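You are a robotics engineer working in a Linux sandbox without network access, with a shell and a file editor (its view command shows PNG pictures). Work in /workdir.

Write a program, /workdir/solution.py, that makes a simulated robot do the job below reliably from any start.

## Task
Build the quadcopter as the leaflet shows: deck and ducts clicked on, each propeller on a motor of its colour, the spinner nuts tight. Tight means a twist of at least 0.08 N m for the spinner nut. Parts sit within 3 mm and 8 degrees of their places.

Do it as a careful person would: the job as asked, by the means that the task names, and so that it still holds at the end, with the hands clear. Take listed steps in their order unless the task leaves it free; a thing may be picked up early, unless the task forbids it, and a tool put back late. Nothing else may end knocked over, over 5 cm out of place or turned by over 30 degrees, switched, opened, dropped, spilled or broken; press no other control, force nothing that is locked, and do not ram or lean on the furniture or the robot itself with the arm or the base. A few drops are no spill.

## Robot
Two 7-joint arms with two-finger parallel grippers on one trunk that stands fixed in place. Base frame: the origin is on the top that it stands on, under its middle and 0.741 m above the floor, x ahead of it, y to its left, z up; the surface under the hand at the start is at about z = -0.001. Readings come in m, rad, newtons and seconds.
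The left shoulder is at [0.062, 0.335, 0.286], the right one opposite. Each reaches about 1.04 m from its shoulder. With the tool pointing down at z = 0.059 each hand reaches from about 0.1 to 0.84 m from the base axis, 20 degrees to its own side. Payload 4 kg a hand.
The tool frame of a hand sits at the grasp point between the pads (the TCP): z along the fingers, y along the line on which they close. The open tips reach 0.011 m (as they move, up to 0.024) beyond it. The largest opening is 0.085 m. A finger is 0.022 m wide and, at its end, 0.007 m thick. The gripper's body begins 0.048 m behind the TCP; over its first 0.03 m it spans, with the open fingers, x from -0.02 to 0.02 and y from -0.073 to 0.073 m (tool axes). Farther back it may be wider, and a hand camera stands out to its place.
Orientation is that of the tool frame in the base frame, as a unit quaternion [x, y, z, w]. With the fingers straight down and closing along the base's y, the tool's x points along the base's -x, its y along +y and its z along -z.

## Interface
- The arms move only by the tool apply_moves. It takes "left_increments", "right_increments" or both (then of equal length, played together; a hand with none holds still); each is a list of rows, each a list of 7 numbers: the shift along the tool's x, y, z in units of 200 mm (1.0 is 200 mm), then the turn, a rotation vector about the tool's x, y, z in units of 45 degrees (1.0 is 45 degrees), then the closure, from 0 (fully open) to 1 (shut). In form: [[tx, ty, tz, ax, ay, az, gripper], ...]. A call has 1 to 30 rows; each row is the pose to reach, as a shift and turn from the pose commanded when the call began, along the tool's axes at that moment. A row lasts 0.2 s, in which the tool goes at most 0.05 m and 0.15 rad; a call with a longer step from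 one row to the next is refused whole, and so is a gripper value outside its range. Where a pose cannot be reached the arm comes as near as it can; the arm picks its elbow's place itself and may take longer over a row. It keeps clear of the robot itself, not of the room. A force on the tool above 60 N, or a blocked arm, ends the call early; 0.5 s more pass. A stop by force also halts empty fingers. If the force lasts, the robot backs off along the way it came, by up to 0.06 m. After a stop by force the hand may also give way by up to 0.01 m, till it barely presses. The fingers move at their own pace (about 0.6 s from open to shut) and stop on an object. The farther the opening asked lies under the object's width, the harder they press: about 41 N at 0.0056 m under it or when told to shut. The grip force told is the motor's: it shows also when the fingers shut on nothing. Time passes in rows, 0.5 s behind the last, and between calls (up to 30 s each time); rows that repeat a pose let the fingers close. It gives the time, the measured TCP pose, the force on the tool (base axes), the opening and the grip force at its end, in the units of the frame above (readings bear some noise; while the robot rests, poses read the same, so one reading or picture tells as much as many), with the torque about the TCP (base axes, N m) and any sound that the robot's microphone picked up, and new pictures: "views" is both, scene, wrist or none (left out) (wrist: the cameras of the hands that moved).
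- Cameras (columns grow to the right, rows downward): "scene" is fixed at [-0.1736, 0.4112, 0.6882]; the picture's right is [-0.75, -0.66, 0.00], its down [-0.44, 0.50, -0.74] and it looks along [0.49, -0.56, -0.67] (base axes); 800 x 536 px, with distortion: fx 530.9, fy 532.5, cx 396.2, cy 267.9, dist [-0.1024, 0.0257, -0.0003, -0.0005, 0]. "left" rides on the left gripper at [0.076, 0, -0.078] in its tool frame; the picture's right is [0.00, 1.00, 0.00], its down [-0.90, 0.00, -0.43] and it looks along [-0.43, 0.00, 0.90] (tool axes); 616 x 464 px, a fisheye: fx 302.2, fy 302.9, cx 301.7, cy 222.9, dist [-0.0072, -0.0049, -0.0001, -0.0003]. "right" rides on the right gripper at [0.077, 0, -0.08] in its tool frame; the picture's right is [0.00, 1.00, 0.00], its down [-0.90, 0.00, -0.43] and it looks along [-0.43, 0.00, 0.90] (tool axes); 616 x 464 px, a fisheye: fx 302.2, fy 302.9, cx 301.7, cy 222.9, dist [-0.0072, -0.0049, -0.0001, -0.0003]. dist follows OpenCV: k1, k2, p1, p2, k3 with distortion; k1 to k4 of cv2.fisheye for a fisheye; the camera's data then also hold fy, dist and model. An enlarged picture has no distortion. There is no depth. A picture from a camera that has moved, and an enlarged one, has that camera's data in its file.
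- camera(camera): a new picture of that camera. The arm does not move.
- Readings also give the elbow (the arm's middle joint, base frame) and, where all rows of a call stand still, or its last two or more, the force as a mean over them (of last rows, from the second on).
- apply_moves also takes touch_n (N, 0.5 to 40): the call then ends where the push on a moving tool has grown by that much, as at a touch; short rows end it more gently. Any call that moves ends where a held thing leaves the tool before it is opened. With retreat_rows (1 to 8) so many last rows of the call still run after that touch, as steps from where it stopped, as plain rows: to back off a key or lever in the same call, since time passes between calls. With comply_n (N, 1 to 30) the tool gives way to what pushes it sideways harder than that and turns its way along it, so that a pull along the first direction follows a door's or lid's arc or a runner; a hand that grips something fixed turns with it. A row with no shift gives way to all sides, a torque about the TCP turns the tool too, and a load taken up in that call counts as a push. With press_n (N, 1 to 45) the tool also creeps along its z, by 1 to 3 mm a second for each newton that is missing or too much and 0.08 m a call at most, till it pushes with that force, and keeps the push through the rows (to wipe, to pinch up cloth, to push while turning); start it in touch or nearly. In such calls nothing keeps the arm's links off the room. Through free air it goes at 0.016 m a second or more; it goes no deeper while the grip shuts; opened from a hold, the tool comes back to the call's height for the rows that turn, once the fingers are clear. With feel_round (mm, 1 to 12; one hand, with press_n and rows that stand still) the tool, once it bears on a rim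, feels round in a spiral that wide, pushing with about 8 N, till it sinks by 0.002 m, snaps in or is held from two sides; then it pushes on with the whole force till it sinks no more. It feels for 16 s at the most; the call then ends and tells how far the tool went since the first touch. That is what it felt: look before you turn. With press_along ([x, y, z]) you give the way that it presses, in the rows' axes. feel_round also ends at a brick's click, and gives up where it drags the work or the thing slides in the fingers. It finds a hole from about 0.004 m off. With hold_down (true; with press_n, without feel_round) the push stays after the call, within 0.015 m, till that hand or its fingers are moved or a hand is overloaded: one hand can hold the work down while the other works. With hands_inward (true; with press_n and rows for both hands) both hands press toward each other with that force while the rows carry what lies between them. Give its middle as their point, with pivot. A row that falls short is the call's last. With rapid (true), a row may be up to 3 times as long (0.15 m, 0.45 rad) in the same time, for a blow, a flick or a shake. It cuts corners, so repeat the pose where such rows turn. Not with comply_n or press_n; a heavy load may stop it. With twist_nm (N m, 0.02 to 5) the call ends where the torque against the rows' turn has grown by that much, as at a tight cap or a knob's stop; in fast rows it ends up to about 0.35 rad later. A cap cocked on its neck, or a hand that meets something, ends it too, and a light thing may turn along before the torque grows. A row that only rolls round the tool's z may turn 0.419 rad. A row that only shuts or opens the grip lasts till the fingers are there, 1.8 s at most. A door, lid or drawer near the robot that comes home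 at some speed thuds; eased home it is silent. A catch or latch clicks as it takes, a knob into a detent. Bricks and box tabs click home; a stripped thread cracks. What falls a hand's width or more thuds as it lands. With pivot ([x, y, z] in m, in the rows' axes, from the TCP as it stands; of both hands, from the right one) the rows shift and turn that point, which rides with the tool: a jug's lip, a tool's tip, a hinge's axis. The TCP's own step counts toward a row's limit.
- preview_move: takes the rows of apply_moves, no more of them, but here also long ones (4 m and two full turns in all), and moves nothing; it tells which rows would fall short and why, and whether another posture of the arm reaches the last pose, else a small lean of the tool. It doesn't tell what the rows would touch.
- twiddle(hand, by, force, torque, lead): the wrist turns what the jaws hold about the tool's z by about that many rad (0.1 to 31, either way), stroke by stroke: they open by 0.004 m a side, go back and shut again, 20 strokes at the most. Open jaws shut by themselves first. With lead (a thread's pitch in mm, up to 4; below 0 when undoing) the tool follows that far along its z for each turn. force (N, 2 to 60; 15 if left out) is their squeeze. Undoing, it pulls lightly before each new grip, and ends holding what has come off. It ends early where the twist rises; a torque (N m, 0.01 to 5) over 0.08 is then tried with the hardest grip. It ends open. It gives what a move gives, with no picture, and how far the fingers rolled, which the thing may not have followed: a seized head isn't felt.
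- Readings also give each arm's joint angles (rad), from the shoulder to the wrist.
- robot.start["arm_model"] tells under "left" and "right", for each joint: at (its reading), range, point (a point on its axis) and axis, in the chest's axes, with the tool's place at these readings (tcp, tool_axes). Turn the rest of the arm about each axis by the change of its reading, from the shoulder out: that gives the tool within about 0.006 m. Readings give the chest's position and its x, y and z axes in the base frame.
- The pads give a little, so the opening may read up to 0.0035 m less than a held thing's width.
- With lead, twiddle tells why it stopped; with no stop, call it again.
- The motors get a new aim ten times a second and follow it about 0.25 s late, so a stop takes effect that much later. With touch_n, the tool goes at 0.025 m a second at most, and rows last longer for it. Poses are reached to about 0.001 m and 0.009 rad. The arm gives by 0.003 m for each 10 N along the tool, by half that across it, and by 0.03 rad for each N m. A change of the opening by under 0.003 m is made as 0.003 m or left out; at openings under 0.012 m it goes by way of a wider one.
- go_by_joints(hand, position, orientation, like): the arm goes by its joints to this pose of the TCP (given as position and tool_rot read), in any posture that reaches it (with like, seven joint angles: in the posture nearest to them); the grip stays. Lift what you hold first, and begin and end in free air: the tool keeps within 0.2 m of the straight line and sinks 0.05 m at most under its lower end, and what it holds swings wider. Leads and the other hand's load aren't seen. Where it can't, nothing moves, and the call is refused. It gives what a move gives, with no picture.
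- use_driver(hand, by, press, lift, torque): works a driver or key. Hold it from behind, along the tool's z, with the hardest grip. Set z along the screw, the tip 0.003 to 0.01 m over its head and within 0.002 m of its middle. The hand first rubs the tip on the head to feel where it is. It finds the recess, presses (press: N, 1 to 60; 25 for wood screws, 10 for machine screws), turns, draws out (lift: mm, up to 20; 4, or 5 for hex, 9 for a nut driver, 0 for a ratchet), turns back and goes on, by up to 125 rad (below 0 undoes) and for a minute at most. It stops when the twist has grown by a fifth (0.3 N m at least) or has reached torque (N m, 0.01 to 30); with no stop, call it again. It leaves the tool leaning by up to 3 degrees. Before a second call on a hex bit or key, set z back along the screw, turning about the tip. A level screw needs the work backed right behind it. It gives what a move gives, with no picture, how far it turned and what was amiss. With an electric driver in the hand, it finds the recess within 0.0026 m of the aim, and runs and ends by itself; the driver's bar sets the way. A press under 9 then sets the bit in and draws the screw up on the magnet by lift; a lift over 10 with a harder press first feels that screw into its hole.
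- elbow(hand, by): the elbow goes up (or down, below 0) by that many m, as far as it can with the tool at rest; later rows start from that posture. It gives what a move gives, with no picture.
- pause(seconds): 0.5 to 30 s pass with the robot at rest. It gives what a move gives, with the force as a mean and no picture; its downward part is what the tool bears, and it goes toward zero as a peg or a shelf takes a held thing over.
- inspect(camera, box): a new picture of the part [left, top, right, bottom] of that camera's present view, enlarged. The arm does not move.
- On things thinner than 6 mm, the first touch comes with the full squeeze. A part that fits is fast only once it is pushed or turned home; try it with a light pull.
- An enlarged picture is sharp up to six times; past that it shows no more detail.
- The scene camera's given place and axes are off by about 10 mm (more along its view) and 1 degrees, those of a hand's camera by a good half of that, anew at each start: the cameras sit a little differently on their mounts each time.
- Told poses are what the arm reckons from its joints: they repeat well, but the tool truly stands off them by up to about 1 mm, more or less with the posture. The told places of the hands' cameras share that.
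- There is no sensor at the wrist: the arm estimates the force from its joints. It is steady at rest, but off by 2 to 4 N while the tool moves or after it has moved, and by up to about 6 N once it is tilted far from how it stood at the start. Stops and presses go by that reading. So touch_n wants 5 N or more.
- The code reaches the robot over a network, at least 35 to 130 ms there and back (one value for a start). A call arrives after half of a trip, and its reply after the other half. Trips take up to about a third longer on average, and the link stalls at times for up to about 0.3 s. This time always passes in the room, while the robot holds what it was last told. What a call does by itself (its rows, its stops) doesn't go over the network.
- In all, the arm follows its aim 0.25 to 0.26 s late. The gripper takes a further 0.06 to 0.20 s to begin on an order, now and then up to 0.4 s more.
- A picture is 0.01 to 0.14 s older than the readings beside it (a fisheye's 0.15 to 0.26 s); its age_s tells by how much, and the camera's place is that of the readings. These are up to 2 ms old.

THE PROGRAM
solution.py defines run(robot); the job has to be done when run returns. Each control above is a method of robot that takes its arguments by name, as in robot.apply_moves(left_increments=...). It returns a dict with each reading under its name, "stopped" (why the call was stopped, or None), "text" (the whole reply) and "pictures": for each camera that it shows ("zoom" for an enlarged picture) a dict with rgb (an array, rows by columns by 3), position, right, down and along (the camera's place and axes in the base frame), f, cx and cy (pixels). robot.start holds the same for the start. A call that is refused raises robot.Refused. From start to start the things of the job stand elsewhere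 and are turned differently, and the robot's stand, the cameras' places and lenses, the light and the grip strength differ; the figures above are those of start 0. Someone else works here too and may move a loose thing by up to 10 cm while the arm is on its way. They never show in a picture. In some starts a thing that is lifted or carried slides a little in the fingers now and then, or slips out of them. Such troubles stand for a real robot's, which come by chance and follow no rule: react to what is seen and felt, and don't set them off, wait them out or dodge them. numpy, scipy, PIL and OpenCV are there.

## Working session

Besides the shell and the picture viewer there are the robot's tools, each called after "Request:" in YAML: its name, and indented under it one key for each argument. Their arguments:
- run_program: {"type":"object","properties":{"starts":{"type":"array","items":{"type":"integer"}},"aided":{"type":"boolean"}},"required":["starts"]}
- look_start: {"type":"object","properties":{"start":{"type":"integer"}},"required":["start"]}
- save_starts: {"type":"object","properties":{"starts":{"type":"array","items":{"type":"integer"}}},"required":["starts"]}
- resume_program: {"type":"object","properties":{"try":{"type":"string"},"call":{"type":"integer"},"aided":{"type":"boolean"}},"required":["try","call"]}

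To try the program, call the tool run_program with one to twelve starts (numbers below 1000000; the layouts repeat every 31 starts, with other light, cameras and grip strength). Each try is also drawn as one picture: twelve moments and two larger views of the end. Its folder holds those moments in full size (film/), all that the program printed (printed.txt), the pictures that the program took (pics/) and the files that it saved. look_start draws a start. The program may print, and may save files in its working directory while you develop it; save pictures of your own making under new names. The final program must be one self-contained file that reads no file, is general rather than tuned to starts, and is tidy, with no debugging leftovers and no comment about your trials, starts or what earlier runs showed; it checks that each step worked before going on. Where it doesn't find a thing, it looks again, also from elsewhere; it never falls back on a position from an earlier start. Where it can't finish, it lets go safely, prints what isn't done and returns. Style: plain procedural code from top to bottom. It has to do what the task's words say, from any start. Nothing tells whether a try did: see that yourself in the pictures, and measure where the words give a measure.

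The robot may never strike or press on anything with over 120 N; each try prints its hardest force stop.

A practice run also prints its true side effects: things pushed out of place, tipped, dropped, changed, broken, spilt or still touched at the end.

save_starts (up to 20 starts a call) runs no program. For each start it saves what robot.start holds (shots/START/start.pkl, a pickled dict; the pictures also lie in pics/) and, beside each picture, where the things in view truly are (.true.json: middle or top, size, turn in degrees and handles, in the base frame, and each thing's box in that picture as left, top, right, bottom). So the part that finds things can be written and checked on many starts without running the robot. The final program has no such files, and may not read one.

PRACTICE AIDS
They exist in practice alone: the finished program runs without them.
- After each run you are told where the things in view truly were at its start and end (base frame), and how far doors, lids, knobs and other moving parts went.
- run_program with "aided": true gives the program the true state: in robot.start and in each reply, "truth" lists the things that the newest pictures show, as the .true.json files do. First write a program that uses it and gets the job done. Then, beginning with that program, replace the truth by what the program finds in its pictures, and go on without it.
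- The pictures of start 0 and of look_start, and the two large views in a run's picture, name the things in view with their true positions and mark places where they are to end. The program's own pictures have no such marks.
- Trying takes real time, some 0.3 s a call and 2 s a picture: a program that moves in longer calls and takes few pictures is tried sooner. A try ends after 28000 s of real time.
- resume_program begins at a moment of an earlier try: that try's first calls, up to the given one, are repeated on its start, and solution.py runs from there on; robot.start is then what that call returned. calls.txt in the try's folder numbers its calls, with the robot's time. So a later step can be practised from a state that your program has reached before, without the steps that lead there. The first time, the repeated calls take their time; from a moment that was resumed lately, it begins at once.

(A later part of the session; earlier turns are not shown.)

```bash
cd /workdir && cat src/g_survey.py
```

```text
# ---------------------------------------------------------------- mapping the table

def grown(mask, margin):
    """A mask of the map widened by so many mm, or narrowed if they are below zero."""
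    if margin < 0:
        return ~grown(~mask, -margin)
    return cv2.distanceTransform((~mask).astype(np.uint8), cv2.DIST_L2, 5) <= margin / CELL + 0.01


def without_specks(mask, least):
    _, labels, stats, _ = cv2.connectedComponentsWithStats(mask.astype(np.uint8))
    return mask & (stats[labels, cv2.CC_STAT_AREA] >= least)


def unhidden(hand, camera, points, joints):
    """Which points a hand's camera sees past its fingers, the mast and the arms, whose postures are given."""
    eye, pixels = camera["pose"][:3, 3], project(camera, points)
    seen = in_picture(camera, pixels, 3) & (np.linalg.norm(pixels - [camera["cx"], camera["cy"]], axis=1) < camera["f"])
    seen[seen] = ~hidden(points[seen], eye, [*camera["bodies"], world["fixtures"][0][:2]])
    for arm in HANDS:
        centres, radii = arm_balls(arm, joints[arm], 85)
        large = radii > (40 if arm == hand else 8)
        offsets = centres[0, large] - eye
        along = unit(points[seen] - eye) @ offsets.T
        seen[seen] = ~((along > 0) & ((offsets ** 2).sum(1) - along ** 2 < (radii[large] + 3) ** 2)).any(1)
    return seen


def chart(view):
    """Lays a wide picture out on the map: which cells it shows, and which of them are bare wood."""
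    arm = world["arms"][view["hand"]]
    view.update(pose=view["told"] @ arm["error"], table=arm["table"], doubt=0 if arm["calibrated"] else 12)
    cells, eye = CELLS + arm["table"] * Z, view["pose"][:3, 3]
    distance = np.linalg.norm(cells - eye, axis=2)
    seen = distance < min(1.6 * eye[2], 570)
    seen[seen] = unhidden(view["hand"], view, cells[seen], view["joints"])
    light = view["rgb"].max(2)
    even = np.abs(np.log((light + 12.0) / (cv2.medianBlur(light, 11) + 12.0))) < 0.3
    strange = without_specks(~((colour_mask(view, "wood") > 0) & even), 16)
    view.update(pixels=project(view, cells).astype(np.float32), seen=seen, explained=view.get("explained", False) & seen,
                weight=(grown(seen, -12 - view["doubt"]) * (400 / distance) ** 6).astype(np.float32))
    view["bare"] = seen & (sample(cv2.blur(strange.astype(np.float32), (3, 3)), view["pixels"]) < 0.2)


def shadow_of(view, model, pose):
    """The cells that a body covers in a wide picture."""
    eye, mask = view["pose"][:3, 3], np.zeros(CELLS.shape[:2], np.uint8)
    ring = np.array([(np.cos(a), np.sin(a), 0) for a in (np.arange(16) + 0.5) * PI / 8])
    for at, hx, hy, corner, z0, z1, _ in model["solids"]:
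        rim = np.sign(ring) * [hx, hy, 0] + corner * ring
        rays = apply(pose @ inverse(at), np.vstack([rim + z0 * Z, rim + z1 * Z])) - eye
        if rays[:, 2].max() < -20:
            cells = (eye + rays * (view["table"] - eye[2]) / rays[:, 2:] - CELLS[0, 0]) / CELL
            cv2.fillConvexPoly(mask, cv2.convexHull(np.round(cells[:, 1::-1]).astype(np.int32)), 1)
    return mask > 0


def covered_cells(view):
    """The cells that the known parts cover in a wide picture."""
    mask = np.zeros_like(view["seen"])
    for thing in things_of(None, "loose", "seated"):
        mask |= shadow_of(view, KINDS[thing["kind"]]["model"], thing["pose"])
    return mask


def room_axes(rim):
    """The directions of the walls, from the cells where the bare top ends."""
    def sharpness(yaw):
        counts = [np.histogram(values, 800, (-1200, 1200))[0] for values in (rim @ turn(Z * yaw)[:3, :2]).T]
        return (ndimage.gaussian_filter1d(np.array(counts, float), 1.5) ** 2).sum()

    return turn(Z * max(np.arange(-25, 25, 0.25) * DEG, key=sharpness))[:3, :3]


def extremes(pick, lanes, values, mask, default):
    """For each lane of the map, the least or greatest value among its cells in the mask."""
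    result = np.full(lanes.max() + 1, float(default))
    pick.at(result, lanes[mask], values[mask])
    return result


def draw_map():
    """Works out the walls, the leaflets and the clutter from all wide pictures; what was not seen counts as taken."""
    views, footprints = world["views"], np.zeros(CELLS.shape[:2], bool)
    doubt = max(view["doubt"] for view in views)
    for view in views:
        known = [covered_cells(view)] + [shadow_of(view, model, pose) for model, pose, _ in world["fixtures"][1:]]
        view["explained"] |= grown(np.any(known, axis=0), 12 + view["doubt"]) & view["seen"]
    for thing in things_of(None, "loose", "seated"):
        footprints |= shadow_of({"pose": shift(0, 0, 1e5), "table": 0}, KINDS[thing["kind"]]["model"], thing["pose"])
    seen, bare = (np.any([view[key] for view in views], axis=0) for key in ("seen", "bare"))
    safe = sum(view["weight"] * (grown(view["bare"] | view["explained"], -6 - view["doubt"]) - 0.5) for view in views) > 0
    top = ndimage.binary_fill_holes(without_specks(grown(grown(bare | footprints, -8), 8), 1200))
    axes = room_axes(CELLS[top & grown(seen & ~top, CELL)])
    depth, side = np.moveaxis(CELLS @ axes[:, :2], 2, 0)
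    rows, columns = (np.round((values - values.min()) / CELL).astype(int) for values in (depth, side))
    front, back = np.sort(depth[top])[[25, -25]]
    right = np.percentile(extremes(np.minimum, rows, side, top, 1e4)[np.unique(rows[top])], 25)
    right = min(right, shoulder_of("right") @ axes[:, 1] - 100)
    farthest = ndimage.grey_closing(extremes(np.maximum, columns, depth, top, front), 31)
    first_gap = extremes(np.minimum, columns, depth, ~top & (depth > back - LEAFLET), 1e4)
    open_top = depth < ndimage.grey_closing(np.minimum(first_gap, back), 15)[columns]
    safe |= (depth > back - LEAFLET) & grown(bare | np.any([view["explained"] for view in views], axis=0), -6)
    stand = distance_to(*world["fixtures"][0][:2], CELLS.reshape(-1, 3)).reshape(seen.shape) < 24
    clutter = grown(open_top & (depth > front) & (side > right), -20 - doubt) & ~safe & ~stand
    clutter &= grown(seen, -32) | (CELLS[..., 0] > 150)
    clutter &= grown(without_specks(clutter, 70), 80)
    leaflets = ~open_top & (side > right + 70) & (depth < back - 45)
    if world["slot"] is not None:
        leaflets = (leaflets | ndimage.shift(leaflets, SLIDE / CELL * axes[:2, 1], order=0)) & (side > world["slot"])
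    world["room"] = {"axes": axes, "front": front, "right": right, "back": back,
                     "inside": (depth > front) & (depth < farthest[columns]) & (side > right),
                     "leaflets": ndimage.distance_transform_edt(~leaflets, (0.87 * CELL, CELL)),
                     "clutter": CELL * ndimage.distance_transform_edt(~clutter)}


# ---------------------------------------------------------------- finding the parts

def candidates(view, name):
    """The places where a wide picture shows something of such a part's size and colour, the nearest first."""
    facts, eye = KINDS[name], view["pose"][:3, 3]
    unknown = grown(view["seen"], -8) & world["room"]["inside"] & ~grown(covered_cells(view), 4) & ~world["foreign"]
    coloured = sample(colour_mask(view, facts["colour"]), view["pixels"]) > 127
    level, spots = apply(facts["rests"][0], facts["height"] / 2 * Z)[2], []
    for mask in (~view["bare"], coloured):
        solid = grown(grown(ndimage.binary_fill_holes(mask & unknown), -CELL), CELL)
        count, labels, stats, centres = cv2.connectedComponentsWithStats(solid.astype(np.uint8))
        for k in range(1, count):
            spot = CELLS[0, 0] + np.r_[CELL * centres[k, ::-1], view["table"]]
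            spot += (eye - spot) * level / (eye - spot)[2]
            sized = facts["area"][0] < stats[k, cv2.CC_STAT_AREA] * CELL ** 2 < facts["area"][1]
            if sized and all(np.linalg.norm(spot - other) > 12 for other in spots):
                patch = labels == k
                if coloured[patch].mean() > 0.1 and view["bare"][grown(patch, 14) & ~grown(patch, 4)].mean() > 0.4:
                    spots.append(spot)
    return sorted(spots, key=lambda spot: np.linalg.norm(spot - eye))


def recognise(view, thing, spot, reach=8):
    """Tells from an enlarged picture whether the part lies at a spot, and if so notes its pose."""
    name, arm = thing["kind"], world["arms"][view["hand"]]
    facts, model, eye = KINDS[name], model_of(name), view["pose"][:3, 3]
    step, starts, others = np.clip(facts["radius"] / 16, 1.2, 4), [], neighbours(thing, spot)
    for rest in facts["rests"] if arm["calibrated"] else facts["rests"][:1]:
        middle = apply(rest, facts["height"] / 2 * Z)
        centre = spot + (eye - spot) * (arm["table"] + middle[2] - spot[2]) / (eye - spot)[2]
        period = 2 * PI / (facts["symmetry"] if abs(rest[2, 2]) > 0.9 else 1)
        yaws = np.arange(0, period, 1.8 * step / facts["radius"])
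        starts += search(model, [shift(*centre) @ turn(Z * yaw) @ shift(*-middle) @ rest for yaw in yaws], view,
                         0.2 * facts["radius"] + reach, step, others=others)
    spread = (4, 4, 0.2, 0.1, 0.1, 8) if arm["calibrated"] else (8, 8, 6, 0.7, 0.7, 8)
    found = best_fit(model, starts, [view], spread, others=others, reaches=(step + 1, 1.5, 0.9, 0.55, 0.35))
    if not agrees(found, 0.55 + 1.2 / facts["radius"]) or found["colours"] < 0.35:
        return False
    if any(np.linalg.norm(middle_of(twin) - middle_of(thing, found["pose"])) < 12 for twin in things_of(name, "loose", "seated")):
        return False
    thing.update(state="loose", view=view, faint=found["edges"] < 0.62 + 2.8 / facts["radius"] and np.linalg.norm(eye - spot) > 280)
    move_thing(thing, found["pose"])
    return True


def still_there(hand, thing, reach):
    """Measures a loose part. If it is not as it was noted, looks whether it has rolled or tipped over close by."""
    if sight(hand, thing, reach):
        return True
    thing["state"] = "lost"
    recognise(close_up(hand, middle_of(thing), 1.2 * KINDS[thing["kind"]]["radius"] + 30), thing, middle_of(thing), 25)
    return False


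def envelope(name):
    model, size = new_model(), KINDS[name]["radius"] + 3
    add_solid(model, HERE, 2 * size, 2 * size, size, -3, KINDS[name]["height"] + 3)
    return finished(model)


def wide_view(hand):
    picture = world["robot"].camera(camera=hand)["pictures"][hand]
    balance(hand, picture)
    view = view_of(hand, picture)
    view["joints"] = {arm: joints_of(arm) for arm in HANDS}
    view["bodies"] += [(envelope(thing["kind"]), thing["pose"]) for thing in things_of(None, "held")]
    chart(view)
    world["views"].append(view)
    return view


def take_stock(hand):
    """Takes a wide picture, adds it to the map and looks in it for the parts that are missing."""
    view = wide_view(hand)
    draw_map()
    for name in KINDS:
        for spot in candidates(view, name)[:6] if things_of(name, "lost") else ():
            known = on_map(covered_cells(view).astype(float), spot[None])[0] > 0.5
            if things_of(name, "lost") and not known:
                recognise(close_up(hand, spot, 1.2 * KINDS[name]["radius"] + 8), things_of(name, "lost")[0], spot)
    draw_map()


def look_at(spot, distance, twist=0.0):
    """Points a hand's camera at a spot on the table and takes stock from there; twist varies the side it looks from.

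    Returns the hand that looked, if any.
    """
    loaded = [hand for hand in HANDS if world["arms"][hand]["load"]]
    around = spot + np.array([(x, y, 0) for x in (-70, 0, 70) for y in (-70, 0, 70)])
    stands = []
    for hand, yaw, tilt in itertools.product(loaded or HANDS, range(-135, 136, 45), (0, 15, -15, 30, -30, 42, -42)):
        bearing = np.arctan2(*(spot - shoulder_of(hand))[1::-1])
        cost = abs(tilt) / 15 + abs(yaw * DEG - twist) / 2 + 1.5 * world["arms"][hand]["parked"]
        cost -= 3 * world["arms"][hand]["calibrated"]
        stands.append((cost, hand, shift(*spot) @ pointing(bearing + yaw * DEG, tilt * DEG) @ shift(0, 0, -distance)))
    tries = 0
    for _, hand, stand in sorted(stands, key=lambda entry: entry[0]):
        joints = {hand: clear_posture(hand, [stand], 85, world["arms"][hand]["load"], berth=20 if world["arms"][hand]["calibrated"] else 35),
                  other_hand(hand): world["arms"][other_hand(hand)]["home"]}
        if joints[hand] is None or unhidden(hand, {**camera_at(hand, stand), "bodies": []}, around, joints).mean() < 0.5:
            continue
        if park(other_hand(hand)) and travel(hand, stand):
            if not loaded:
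                set_opening(hand, 85.5)
            take_stock(hand)
            return hand
        tries += 1
        if tries == 3:
            break
    return None


def place_of(thing):
    return np.r_[middle_of(thing)[:2], world["table"]]


def confirm():
    """Takes a closer look at the parts that were recognised only faintly, from afar."""
    for thing in things_of(None) * 3 if any(arm["calibrated"] for arm in world["arms"].values()) else ():
        if thing["faint"] and thing["state"] == "loose":
            thing.update(state="lost", faint=False)
            if not look_at(place_of(thing), 130):
                thing["state"] = "loose"


def sweep(twist, whole):
    """Looks over the table from the wall on the right leftward: all of it, or only till nothing is missing."""
    visited = []
    confirm()
    while whole or things_of(None, "lost"):
        room = world["room"]
        depths = room["front"] + 150, max(room["back"] - LEAFLET, room["front"] + 480)
        spots = [room["axes"] @ [depth, room["right"] + 110 + 220 * k, world["table"]] for k in range(4) for depth in depths[::(-1) ** k]]
        spots = [spot for spot in spots if all(np.linalg.norm(spot - before) > 110 for before in visited)]
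        if not spots:
            break
        visited.append(spots[0])
        look_at(spots[0], 310, twist)
        confirm()


def look_round(thing):
    """Looks for a part round the place where it was, from several sides."""
    for distance in (230, 310, 150):
        if thing["state"] == "lost" and thing["pose"] is not None:
            hand = look_at(place_of(thing), distance, wrap(2.0 * len(world["views"]), 4.6))
            if hand and thing["state"] == "lost" and thing["kind"] == "frame":
                recognise(close_up(hand, middle_of(thing), 210), thing, middle_of(thing), 95)


def find_lost():
    """Looks for the parts that are not where they were: first round there, then all over the table."""
    for thing in things_of(None, "lost"):
        look_round(thing)
    sweep(wrap(2.0 * len(world["views"]), 4.6), False)


def reconsider(hand):
    """Reads a camera's earlier pictures again, once its mount is known."""
    for thing in things_of(None, "loose"):
        view = thing["view"]
        if view["hand"] == hand:
            middle = apply(inverse(view["pose"]), middle_of(thing))
            view["pose"], thing["state"] = view["told"] @ world["arms"][hand]["error"], "lost"
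            recognise(view, thing, apply(view["pose"], middle))
    for view in world["views"]:
        chart(view)
    draw_map()


def add_holder():
    """Notes the wooden board with pegs that the propellers come on."""
    pegs = np.array([thing["pose"][:3, 3] for name in ("orange", "green") for thing in things_of(name, "loose")
                     if thing["pose"][2, 3] > world["table"] + 8])
    if len(pegs) > 1:
        along = np.linalg.svd(pegs - pegs.mean(0))[2][0]
        pose = shift(*pegs.mean(0)[:2], world["table"]) @ turn(Z * np.arctan2(along[1], along[0]))
        model = new_model()
        add_solid(model, HERE, 2 * np.abs(apply(inverse(pose), pegs)[:, 0]).max() + 42, 88, 0, 0, 8)
        for x, y, _ in apply(inverse(pose), pegs):
            add_solid(model, shift(x, y), 6, 6, 3, 8, 28)
        world["fixtures"].append((finished(model), pose, 1))


def survey():
    """Maps the table, beginning high over its middle, finds the parts and calibrates the cameras on a duct."""
    for hand in HANDS:
        balance(hand, world["robot"].start["pictures"][hand])
        glide(hand, shift(0, 0, max(0, 320 - tool_pose(hand)[2, 3])) @ tool_pose(hand))
    park("left")
    for yaw in (60, 0, -70):
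        if travel("right", shift(*shoulder_of("right")[:2]) @ shift(260, 270, 610) @ pointing(yaw * DEG, 22 * DEG) @ shift(0, 0, 310)):
            wide_view("right")
    if not world["views"]:
        return
    draw_map()
    sweep(0.0, True)
    for hand in ("right", "left") * 2:
        ducts = things_of("duct", "loose")
        places = np.array([middle_of(duct) for duct in ducts]).reshape(-1, 3)
        reach = np.linalg.norm((places - shoulder_of(hand))[:, :2], axis=1)
        for k in np.argsort(0.3 * np.abs(reach - 430) - np.minimum(room_distance(places), 220)):
            if not world["arms"][hand]["calibrated"] and calibrate(hand, ducts[k]):
                reconsider(hand)
        sweep(1.2, False)
    add_holder()
    world["foreign"] = (world["room"]["clutter"] == 0) & (not things_of(None, "lost"))
```

```bash
cd /workdir && cat src/h_plan.py src/i_work.py
```

```text
# ---------------------------------------------------------------- choosing a grasp

def tips_on(grip, approach, floors):
    """Where the finger tips go, in the part's axes, so that the pads cover most of the faces; and how much they cover.

    A floor is a direction and the level along it that both corners of the tips have to stay above.
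    """
    across, upward, edge = np.cross(grip["axis"], grip["up"]), grip["up"], np.cross(grip["axis"], approach)
    ticks, shares = np.arange(-16, 16.1, 0.4), np.linspace(-0.8, 0.8, 5)
    tips = (grip["centre"] + ticks[:, None, None] * across + ticks[:, None] * upward).reshape(-1, 3)
    for up, level in floors:
        tips = tips[tips @ up - 11 * abs(edge @ up) >= level - 0.05]
    if not len(tips):
        return None, 0.0
    spots = grip["centre"] + (shares[:, None, None] * grip["span"][0] * across + shares[:, None] * grip["span"][1] * upward).reshape(-1, 3)
    depth, aside = (tips[:, None] - spots) @ approach, np.abs((tips[:, None] - spots) @ edge)
    cover = np.clip(np.minimum(depth, 11 - aside) / 2 + 0.25, 0, 1).mean(1)
    best = np.argmax(cover - 0.01 * np.abs((tips - grip["centre"]) @ edge) + 0.002 * np.minimum(depth.min(1), 3))
    return tips[best], cover[best]


def holds(name, source, target, seating):
    """The ways to hold a part that is to go from one pose to another, as the tool's poses in the part's axes."""
    facts, found = KINDS[name], []
    for grip, angle in itertools.product(facts["grips"], range(-180, 180, 10)):
        approach = turn(grip["axis"] * angle * DEG)[:3, :3] @ -grip["up"]
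        leans = [angle_between(approach, -pose[2, :3]) / DEG for pose in (source, target)]
        level = abs(source[2, :3] @ grip["axis"]) < 0.6 and abs(target[2, :3] @ grip["axis"]) < 0.2
        if not level or leans[0] > 72 or leans[1] > (facts["slant"] if seating else 70) + 2:
            continue
        floors = [(source[2, :3], world["table"] + 1.2 - source[2, 3] + abs(source[2, :3] @ grip["axis"]) * (grip["width"] / 2 + 11))]
        if not seating:
            floors.append((target[2, :3], world["table"] + (1.2 if leans[1] < 5 else -4.5) - target[2, 3]))
        if seating or grip["ledge"]:
            floors.append((Z, grip["floor"]))
        if name == "frame" and things_of("battery", "seated"):
            floors.append((Z, 7))
        tips, cover = tips_on(grip, approach, floors)
        for side in (-1, 1) if cover > 0.3 else ():
            tool = shift(*tips - tip_reach(grip["width"]) * approach)
            tool[:3, :3] = np.array([np.cross(side * grip["axis"], approach), side * grip["axis"], approach]).T
            under = sum(max(0.0, -pose[2, :3] @ tool[:3, 0] - 0.55) for pose in (source, target))
            cost = sum(leans) / 20 + 3 * (1 - cover) + 10 * under + 0.12 * (grip["width"] - facts["grips"][0]["width"])
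            centres, radii = balls_on_tool([source @ tool, target @ tool], grip["width"])
            if (centres[..., 2] - radii)[:, radii > 8].min() > world["table"] + 1:
                found.append({"tool": tool, "width": grip["width"], "cost": cost})
    return sorted(found, key=lambda hold: hold["cost"])


def stations(grasp):
    """The poses that a hand passes at a grasp: just short of it, drawn back from it, and lifted."""
    return [shift(0, 0, 2) @ grasp, grasp @ shift(0, 0, -45), shift(0, 0, 22) @ grasp]


def strain(hand, thing, pose, hold, opening):
    """How awkward it is to have the open hand round a part at a pose, and to come there; None if it cannot be done."""
    joints = clear_posture(hand, stations(pose @ hold["tool"]), opening, ignore=[thing])
    if joints is None:
        return None
    return np.abs(joints) @ [0, 0, 2, 0, 0.5, 0, 0.3] + 1.5 * max(0.0, abs(joints[3] - 1.6) - 0.6) + 5 * max(0.0, 0.4 - abs(joints[5]))


def ways_to_pick(thing, target, seating):
    """Every hand and hold with which a part can be picked up so as to end turned like the target, the best first."""
    source = at_rest(thing["kind"], thing["pose"], world["table"])
    source, ways = thing["pose"] if source is None else source, []
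    for hold, hand in itertools.product(holds(thing["kind"], source, target, seating), HANDS):
        for play in (16, 8) if world["arms"][hand]["calibrated"] else ():
            cost = strain(hand, thing, source, hold, hold["width"] + play)
            if cost is not None:
                failures = sum(tried == hand and gap(tool, hold["tool"])[1] < 0.1 for tried, tool in thing["failures"])
                cost += hold["cost"] + 0.5 * world["arms"][hand]["parked"] + 4 / play + failures
                ways.append({**hold, "hand": hand, "opening": hold["width"] + play, "cost": cost})
                break
    return sorted(ways, key=lambda way: way["cost"])


def plan_seating(thing, seat):
    """The best way to take a part straight to its seat on the frame, or None."""
    frame, count, plans = things_of("frame")[0], KINDS[thing["kind"]]["symmetry"], []
    for way in ways_to_pick(thing, frame["pose"] @ seat, True):
        if plans and way["cost"] > min(plan["cost"] for plan in plans):
            break
        for k in range(count):
            target = seat @ turn(Z * 2 * PI * k / count)
            cost = strain(way["hand"], thing, frame["pose"] @ target, way, way["width"] + 8)
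            if cost is not None:
                outward = (target @ way["tool"])[:2, 0] @ seat[:2, 3] / 100
                plans.append({**way, "target": target, "cost": way["cost"] + cost + 0.7 + outward})
    return min(plans, key=lambda plan: plan["cost"], default=None)


def fixed_distance(points):
    """The distance to everything that stays where it is."""
    return np.min([room_distance(points)] + [distance_to(model, pose, points) for model, pose, _ in world["fixtures"]], axis=0)


def reaches_of(points):
    return np.array([np.linalg.norm((points - shoulder_of(hand))[:, :2], axis=1) for hand in HANDS])


def ease_of(points):
    """For each hand, how far the points lie within the ring where it works with ease."""
    idle = np.array([[not world["arms"][hand]["calibrated"]] for hand in HANDS])
    return np.minimum(reaches_of(points) - 278, 700 - reaches_of(points)) - 1000 * idle


def motors_at(pose):
    return apply(pose, [(x, y, 0) for x, y, _ in MOTORS])


def in_the_way(name, pose, finger_room=24):
    """The loose parts that lie where such a part is to go; a nut also needs room for the fingers."""
    found = []
    for thing in things_of(None, "loose"):
        points = apply(thing["pose"], KINDS[thing["kind"]]["model"]["edges"][::3, :3]) * [1, 1, 0] + (pose[2, 3] + 10) * Z
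        room = np.linalg.norm((points - pose[:3, 3])[:, :2], axis=1).min() - KINDS[name]["radius"]
        if name == "frame" and room < 60:
            room = distance_to(model_of(name), pose, points + 2 * Z).min() - 8
        if thing["kind"] != "frame" and room < (finger_room if thing["kind"] == "nut" and name in ("frame", "duct") else 3):
            found.append(thing)
    return found


def building_sites():
    """Poses of the frame in which a hand can work and turn over every seat; those that take the least moving first."""
    here = things_of("frame")[0]["pose"]
    poses = [here] + [shift(x, y, world["table"]) @ turn(Z * (yaw_of(here) + k * PI / 8))
                      for x in range(220, 520, 20) for y in range(-700, 200, 20) for k in range(-4, 4)]
    seats = np.vstack([np.vstack([motors_at(pose), pose[:3, 3]]) for pose in poses])
    spare = np.min([ease_of(seats).max(0), reaches_of(seats).min(0) - 180, fixed_distance(seats + 8 * Z) - 44,
                    fixed_distance(seats + 138 * Z) - 112], axis=0).reshape(-1, 5).min(1)
    if spare[0] > (-8 if things_of(None, "seated") else 0):
        return [here]
    poses = sorted((pose for pose, room in zip(poses, spare) if room > 6), key=lambda pose: gap(pose, here)[0])[:400]
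    return sorted(poses, key=lambda pose: len(in_the_way("frame", pose)) + gap(pose, here)[0] / 150 + gap(pose, here)[1])


def free_spots(thing, hands):
    """Bare places on the table, in reach of the hands, with room for a part and the fingers; the handiest first."""
    spots = np.array([(x, y, world["table"]) for x in range(100, 660, 15) for y in range(-760, 420, 15)], float)
    room = np.minimum(fixed_distance(spots + 8 * Z), spots @ world["room"]["axes"][:, 0] - world["room"]["front"] - 60)
    for other in things_of(None, "loose", "lost"):
        if other is not thing and other["pose"] is not None:
            room = np.minimum(room, distance_to(KINDS[other["kind"]]["model"], other["pose"], spots + 10 * Z))
    for place, radius in [(motor, 68) for motor in motors_at(world["site"])] + world["taken"]:
        room = np.minimum(room, np.linalg.norm(spots - place, axis=1) - radius)
    room -= KINDS[thing["kind"]]["radius"]
    ease = ease_of(spots) - 5
    merit = np.minimum(room, 45) + 0.2 * np.clip(ease, -40, 100).sum(0) + 0.2 * np.minimum(fixed_distance(spots + 110 * Z), 130)
    chosen = []
    for k in np.argsort(0.04 * np.linalg.norm(spots - middle_of(thing), axis=1) - merit):
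        reached = any(ease[HANDS.index(hand), k] > 0 for hand in hands)
        if room[k] > 10 and reached and all(np.linalg.norm(spots[k] - spot) > 55 for spot in chosen):
            chosen.append(spots[k])
    return chosen[:16]


def plan_setting(thing, ways, targets):
    """The ways to set a part down on the table at any of the targets, the best first."""
    costs = [(way, target, strain(way["hand"], thing, shift(0, 0, 1) @ target, way, way["width"] + 12))
             for way in ways for target in targets]
    plans = [{**way, "target": target, "cost": way["cost"] + cost} for way, target, cost in costs if cost is not None]
    return sorted(plans, key=lambda plan: plan["cost"])


def plan_shift(thing, rest, suits, ways=None):
    """A way to set a part down at a bare place, lying as rest says, in a pose for which suits is true; or None."""
    ways = ways or ways_to_pick(thing, shift(0, 0, world["table"]) @ rest, False)[:5]
    for spot in free_spots(thing, {way["hand"] for way in ways}):
        targets = [shift(*spot) @ turn(Z * (yaw_of(thing["pose"] @ inverse(rest)) + k * PI / 6)) @ rest for k in range(12)]
        for plan in plan_setting(thing, ways, targets)[:4]:
            before, thing["pose"] = thing["pose"], plan["target"]
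            good, thing["pose"] = suits(thing), before
            if good:
                return plan
    return None


def can_stand_up(thing):
    return bool(ways_to_pick(thing, shift(0, 0, world["table"]), False))


def plan_handier(thing, suits):
    """A way to stand a part upright where suits is true, or else to lay it down where it can be stood up."""
    plan = plan_shift(thing, HERE, suits)
    for rest in KINDS[thing["kind"]]["rests"]:
        if plan is None and abs(rest[2, 2]) < 0.5:
            plan = plan_shift(thing, rest, can_stand_up)
    return plan


# ---------------------------------------------------------------- handling

def holding(hand):
    """Whether the fingers still stand on the part that they took."""
    arm = world["arms"][hand]
    return max(1, arm["width"] - 9) < opening_of(hand) < arm["width"] + 2.2 and reading(hand, "grasp_force") > 8


def let_go(hand, state, play=10.0, back=45.0):
    """Opens the fingers and draws them back; state is what has become of the part."""
    arm = world["arms"][hand]
    thing, held = arm["load"]
    move_thing(thing, tool_pose(hand) @ held)
    thing["state"], arm["load"] = state, None
    set_opening(hand, min(85.5, arm["width"] + play))
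    if back:
        glide(hand, tool_pose(hand) @ shift(0, 0, -back), step=6)


def pick(thing, plan):
    """Takes a part up as planned; False if it has moved or did not come along."""
    hand, hold, planned = plan["hand"], plan["tool"], thing["pose"]
    arm = world["arms"][hand]
    thing["failures"].append((hand, hold))
    if not park(other_hand(hand)):
        return False
    set_opening(hand, plan["opening"])
    if not travel(hand, planned @ hold @ shift(0, 0, -45), *stations(planned @ hold)):
        return False
    for reach in (12, 3):
        if not still_there(hand, thing, reach):
            return False
        grasp = thing["pose"] @ hold
        if not (can_glide(hand, stations(grasp)[0], [thing]) and arrive(hand, grasp @ shift(0, 0, -22))):
            return False
    glide(hand, grasp, step=2.0, touch_n=7)
    if gap(tool_pose(hand), grasp)[0] > 2:
        glide(hand, grasp @ shift(0, 0, -45), step=6)
        return False
    set_opening(hand, plan["width"] - 12)
    thing.update(state="held", source=thing["pose"])
    arm.update(load=(thing, shift(*(inverse(tool_pose(hand)) @ grasp)[:3, 3] * [1, 0, 1]) @ inverse(hold)), width=plan["width"])
    if not holding(hand):
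        let_go(hand, "loose", plan["opening"] - plan["width"])
        return False
    glide(hand, shift(0, 0, 45 if can_glide(hand, shift(0, 0, 45) @ grasp) else 22) @ grasp, step=4)
    if not holding(hand):
        let_go(hand, "lost", back=0)
        return False
    thing["failures"].clear()
    return True


def set_down(hand, target):
    """Sets the held part down on the table; False if it cannot get there or the place is taken."""
    arm = world["arms"][hand]
    target = shift(0, 0, arm["table"] - world["table"]) @ target
    tool = target @ inverse(arm["load"][1])
    if not travel(hand, shift(0, 0, 36) @ tool, *stations(tool)) or not holding(hand):
        return False
    sight_load(hand)
    tool = target @ inverse(arm["load"][1])
    corners = apply(tool, [(x, 0, tip_reach(arm["width"])) for x in (-11, 11)])
    tool = shift(0, 0, max(0.3, arm["table"] + 0.7 - corners[:, 2].min())) @ tool
    if not can_glide(hand, shift(0, 0, 6) @ tool):
        return False
    glide(hand, shift(0, 0, 32) @ tool, step=6)
    if not glide(hand, shift(0, 0, 6) @ tool, step=4, touch_n=8)["stopped"]:
        glide(hand, tool, step=1.2, touch_n=7)
    if gap(tool_pose(hand), tool)[0] > 5 or not holding(hand):
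        world["taken"].append((target[:3, 3], 30))
        glide(hand, shift(0, 0, 45) @ tool, step=6)
        return False
    thing = arm["load"][0]
    let_go(hand, "loose", 14)
    move_thing(thing, target)
    return still_there(hand, thing, 8)


def slide_leaflet():
    """Pushes the leaflet a little way from the wall with the shut fingers, to make room for a hand beside it."""
    hand, axes = "right", world["room"]["axes"]
    depth, side = (CELLS[world["room"]["leaflets"] == 0] @ axes)[:, :2].T
    edge = np.sort(side)[10]
    corner = shift(*axes @ [np.sort(depth[side < edge + 40])[5], edge, world["table"]]) @ turn(Z * yaw_of(axes))
    for tilt, yaw in itertools.product((60, 40), (0, -20, 20)):
        start, end = (corner @ shift(70, aside, 136) @ pointing(yaw * DEG, tilt * DEG) @ shift(0, 0, -7) for aside in (-24, SLIDE - 13.5))
        poses = [start @ shift(0, 0, -40), start, end @ shift(0, 0, -40)]
        if clear_posture(hand, poses, 0) is not None and park(other_hand(hand)):
            set_opening(hand, 0)
            if travel(hand, *poses, end) and arrive(hand, start, 4):
                glide(hand, end, step=2, touch_n=8)
                world["slot"] = edge + SLIDE - gap(tool_pose(hand), end)[0] - 2
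                glide(hand, shift(*-8 * axes[:, 1]) @ tool_pose(hand))
                glide(hand, tool_pose(hand) @ shift(0, 0, -40), step=8)
                take_stock(hand)
                return True
    return False


def height_over(hand, seat):
    """How far the held part is above its seat."""
    return (inverse(things_of("frame")[0]["pose"] @ seat) @ tool_pose(hand) @ world["arms"][hand]["load"][1])[2, 3]


def sight_frame(hand, reach):
    frame = things_of("frame")[0]
    if frame["state"] != "lost" and not sight(hand, frame, reach):
        frame["state"] = "lost"
    return frame["state"] != "lost"


def keep_to_frame(hand):
    """Measures the frame; if it has been moved, finds it and takes the hand back to where it stood over it."""
    frame, opening = things_of("frame")[0], opening_of(hand)
    stand = inverse(frame["pose"]) @ tool_pose(hand)
    for _ in range(3):
        if gap(frame["pose"] @ stand, tool_pose(hand))[0] < 4 and sight_frame(hand, 8):
            return True
        look_round(frame)
        if frame["state"] != "lost" and park(other_hand(hand)):
            set_opening(hand, opening)
            travel(hand, frame["pose"] @ stand)
    return False


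def insert(hand, seat):
    """Brings the held part over its seat, lines it up by sight and lowers it; False if it does not go in."""
    arm, frame = world["arms"][hand], things_of("frame")[0]
    lead, hover = KINDS[arm["load"][0]["kind"]]["lead"], max(45, OVERHEAD - seat[2, 3])

    def aim(height):
        return frame["pose"] @ shift(0, 0, height) @ seat @ inverse(arm["load"][1])

    def line_up(reach):
        return (holding(hand) and sight_load(hand) and sight_frame(hand, reach)
                and can_glide(hand, aim(6)) and arrive(hand, aim(lead + 2 + reach / 3)))

    if frame["state"] == "lost" or not travel(hand, aim(hover), *stations(aim(0))):
        return False
    top, world["snapped"] = tool_pose(hand)[2, 3], False
    if line_up(10) and line_up(3):
        send(hand, [aim(height) for height in np.arange(lead + 2, -1.1, -1.0)], touch_n=12)
        for force in (12, 20, 0):
            if not sight_frame(hand, 3):
                break
            sight_load(hand)
            if height_over(hand, seat) < 2.4:
                return True
            if force and holding(hand):
                send(hand, [arm["aim"]] * 2, press_n=force, feel_round=force / 6, press_along=(-arm["aim"][2, :3]).tolist())
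    glide(hand, shift(0, 0, top - tool_pose(hand)[2, 3]) @ tool_pose(hand), step=4)
    return False


def press_home(name, seat):
    """Presses with the finger tips on a part that lies on its seat, harder and harder, till it snaps in.

    Returns the hand that stands over the seat afterwards, if any.
    """
    frame, (opening, level) = things_of("frame")[0], KINDS[name]["press"]
    stands = [(hand, seat @ shift(0, 0, level + tip_reach(opening) + 4.5) @ pointing(k * PI / 2)) for hand in HANDS for k in range(4)]
    stands.sort(key=lambda entry: gap(frame["pose"] @ entry[1], tool_pose(entry[0]))[1] + 4 * world["arms"][entry[0]]["parked"])
    for hand, stand in stands:
        poses = [shift(0, 0, z) @ frame["pose"] @ stand for z in (40, 3)]
        if world["arms"][hand]["calibrated"] and clear_posture(hand, poses, opening) is not None and park(other_hand(hand)):
            set_opening(hand, opening)
            if not (travel(hand, *poses) and keep_to_frame(hand) and arrive(hand, frame["pose"] @ stand)):
                return None
            glide(hand, frame["pose"] @ shift(0, 0, -7) @ stand, step=1.5, touch_n=7)
            for force in (18, 27, 36, 45):
                if not world["snapped"]:
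                    send(hand, [world["arms"][hand]["aim"]] * 6, press_n=force)
            for height in (6, 20, 45):
                glide(hand, frame["pose"] @ shift(0, 0, height) @ stand, step=8)
            return hand
    return None


def tighten(hand):
    """Screws the nut between the fingers down till the twist has risen to half as much again as is asked."""
    arm, reply = world["arms"][hand], {"stopped": None}
    for _ in range(5):
        if not reply["stopped"]:
            reply = note(world["robot"].twiddle(hand=hand, by=14, lead=1.0, torque=0.12))
    arm["closure"] = 1 - (arm["width"] + 10) / 85.5
    track_aim(hand)
    return "torque asked" in (reply["stopped"] or "")
```

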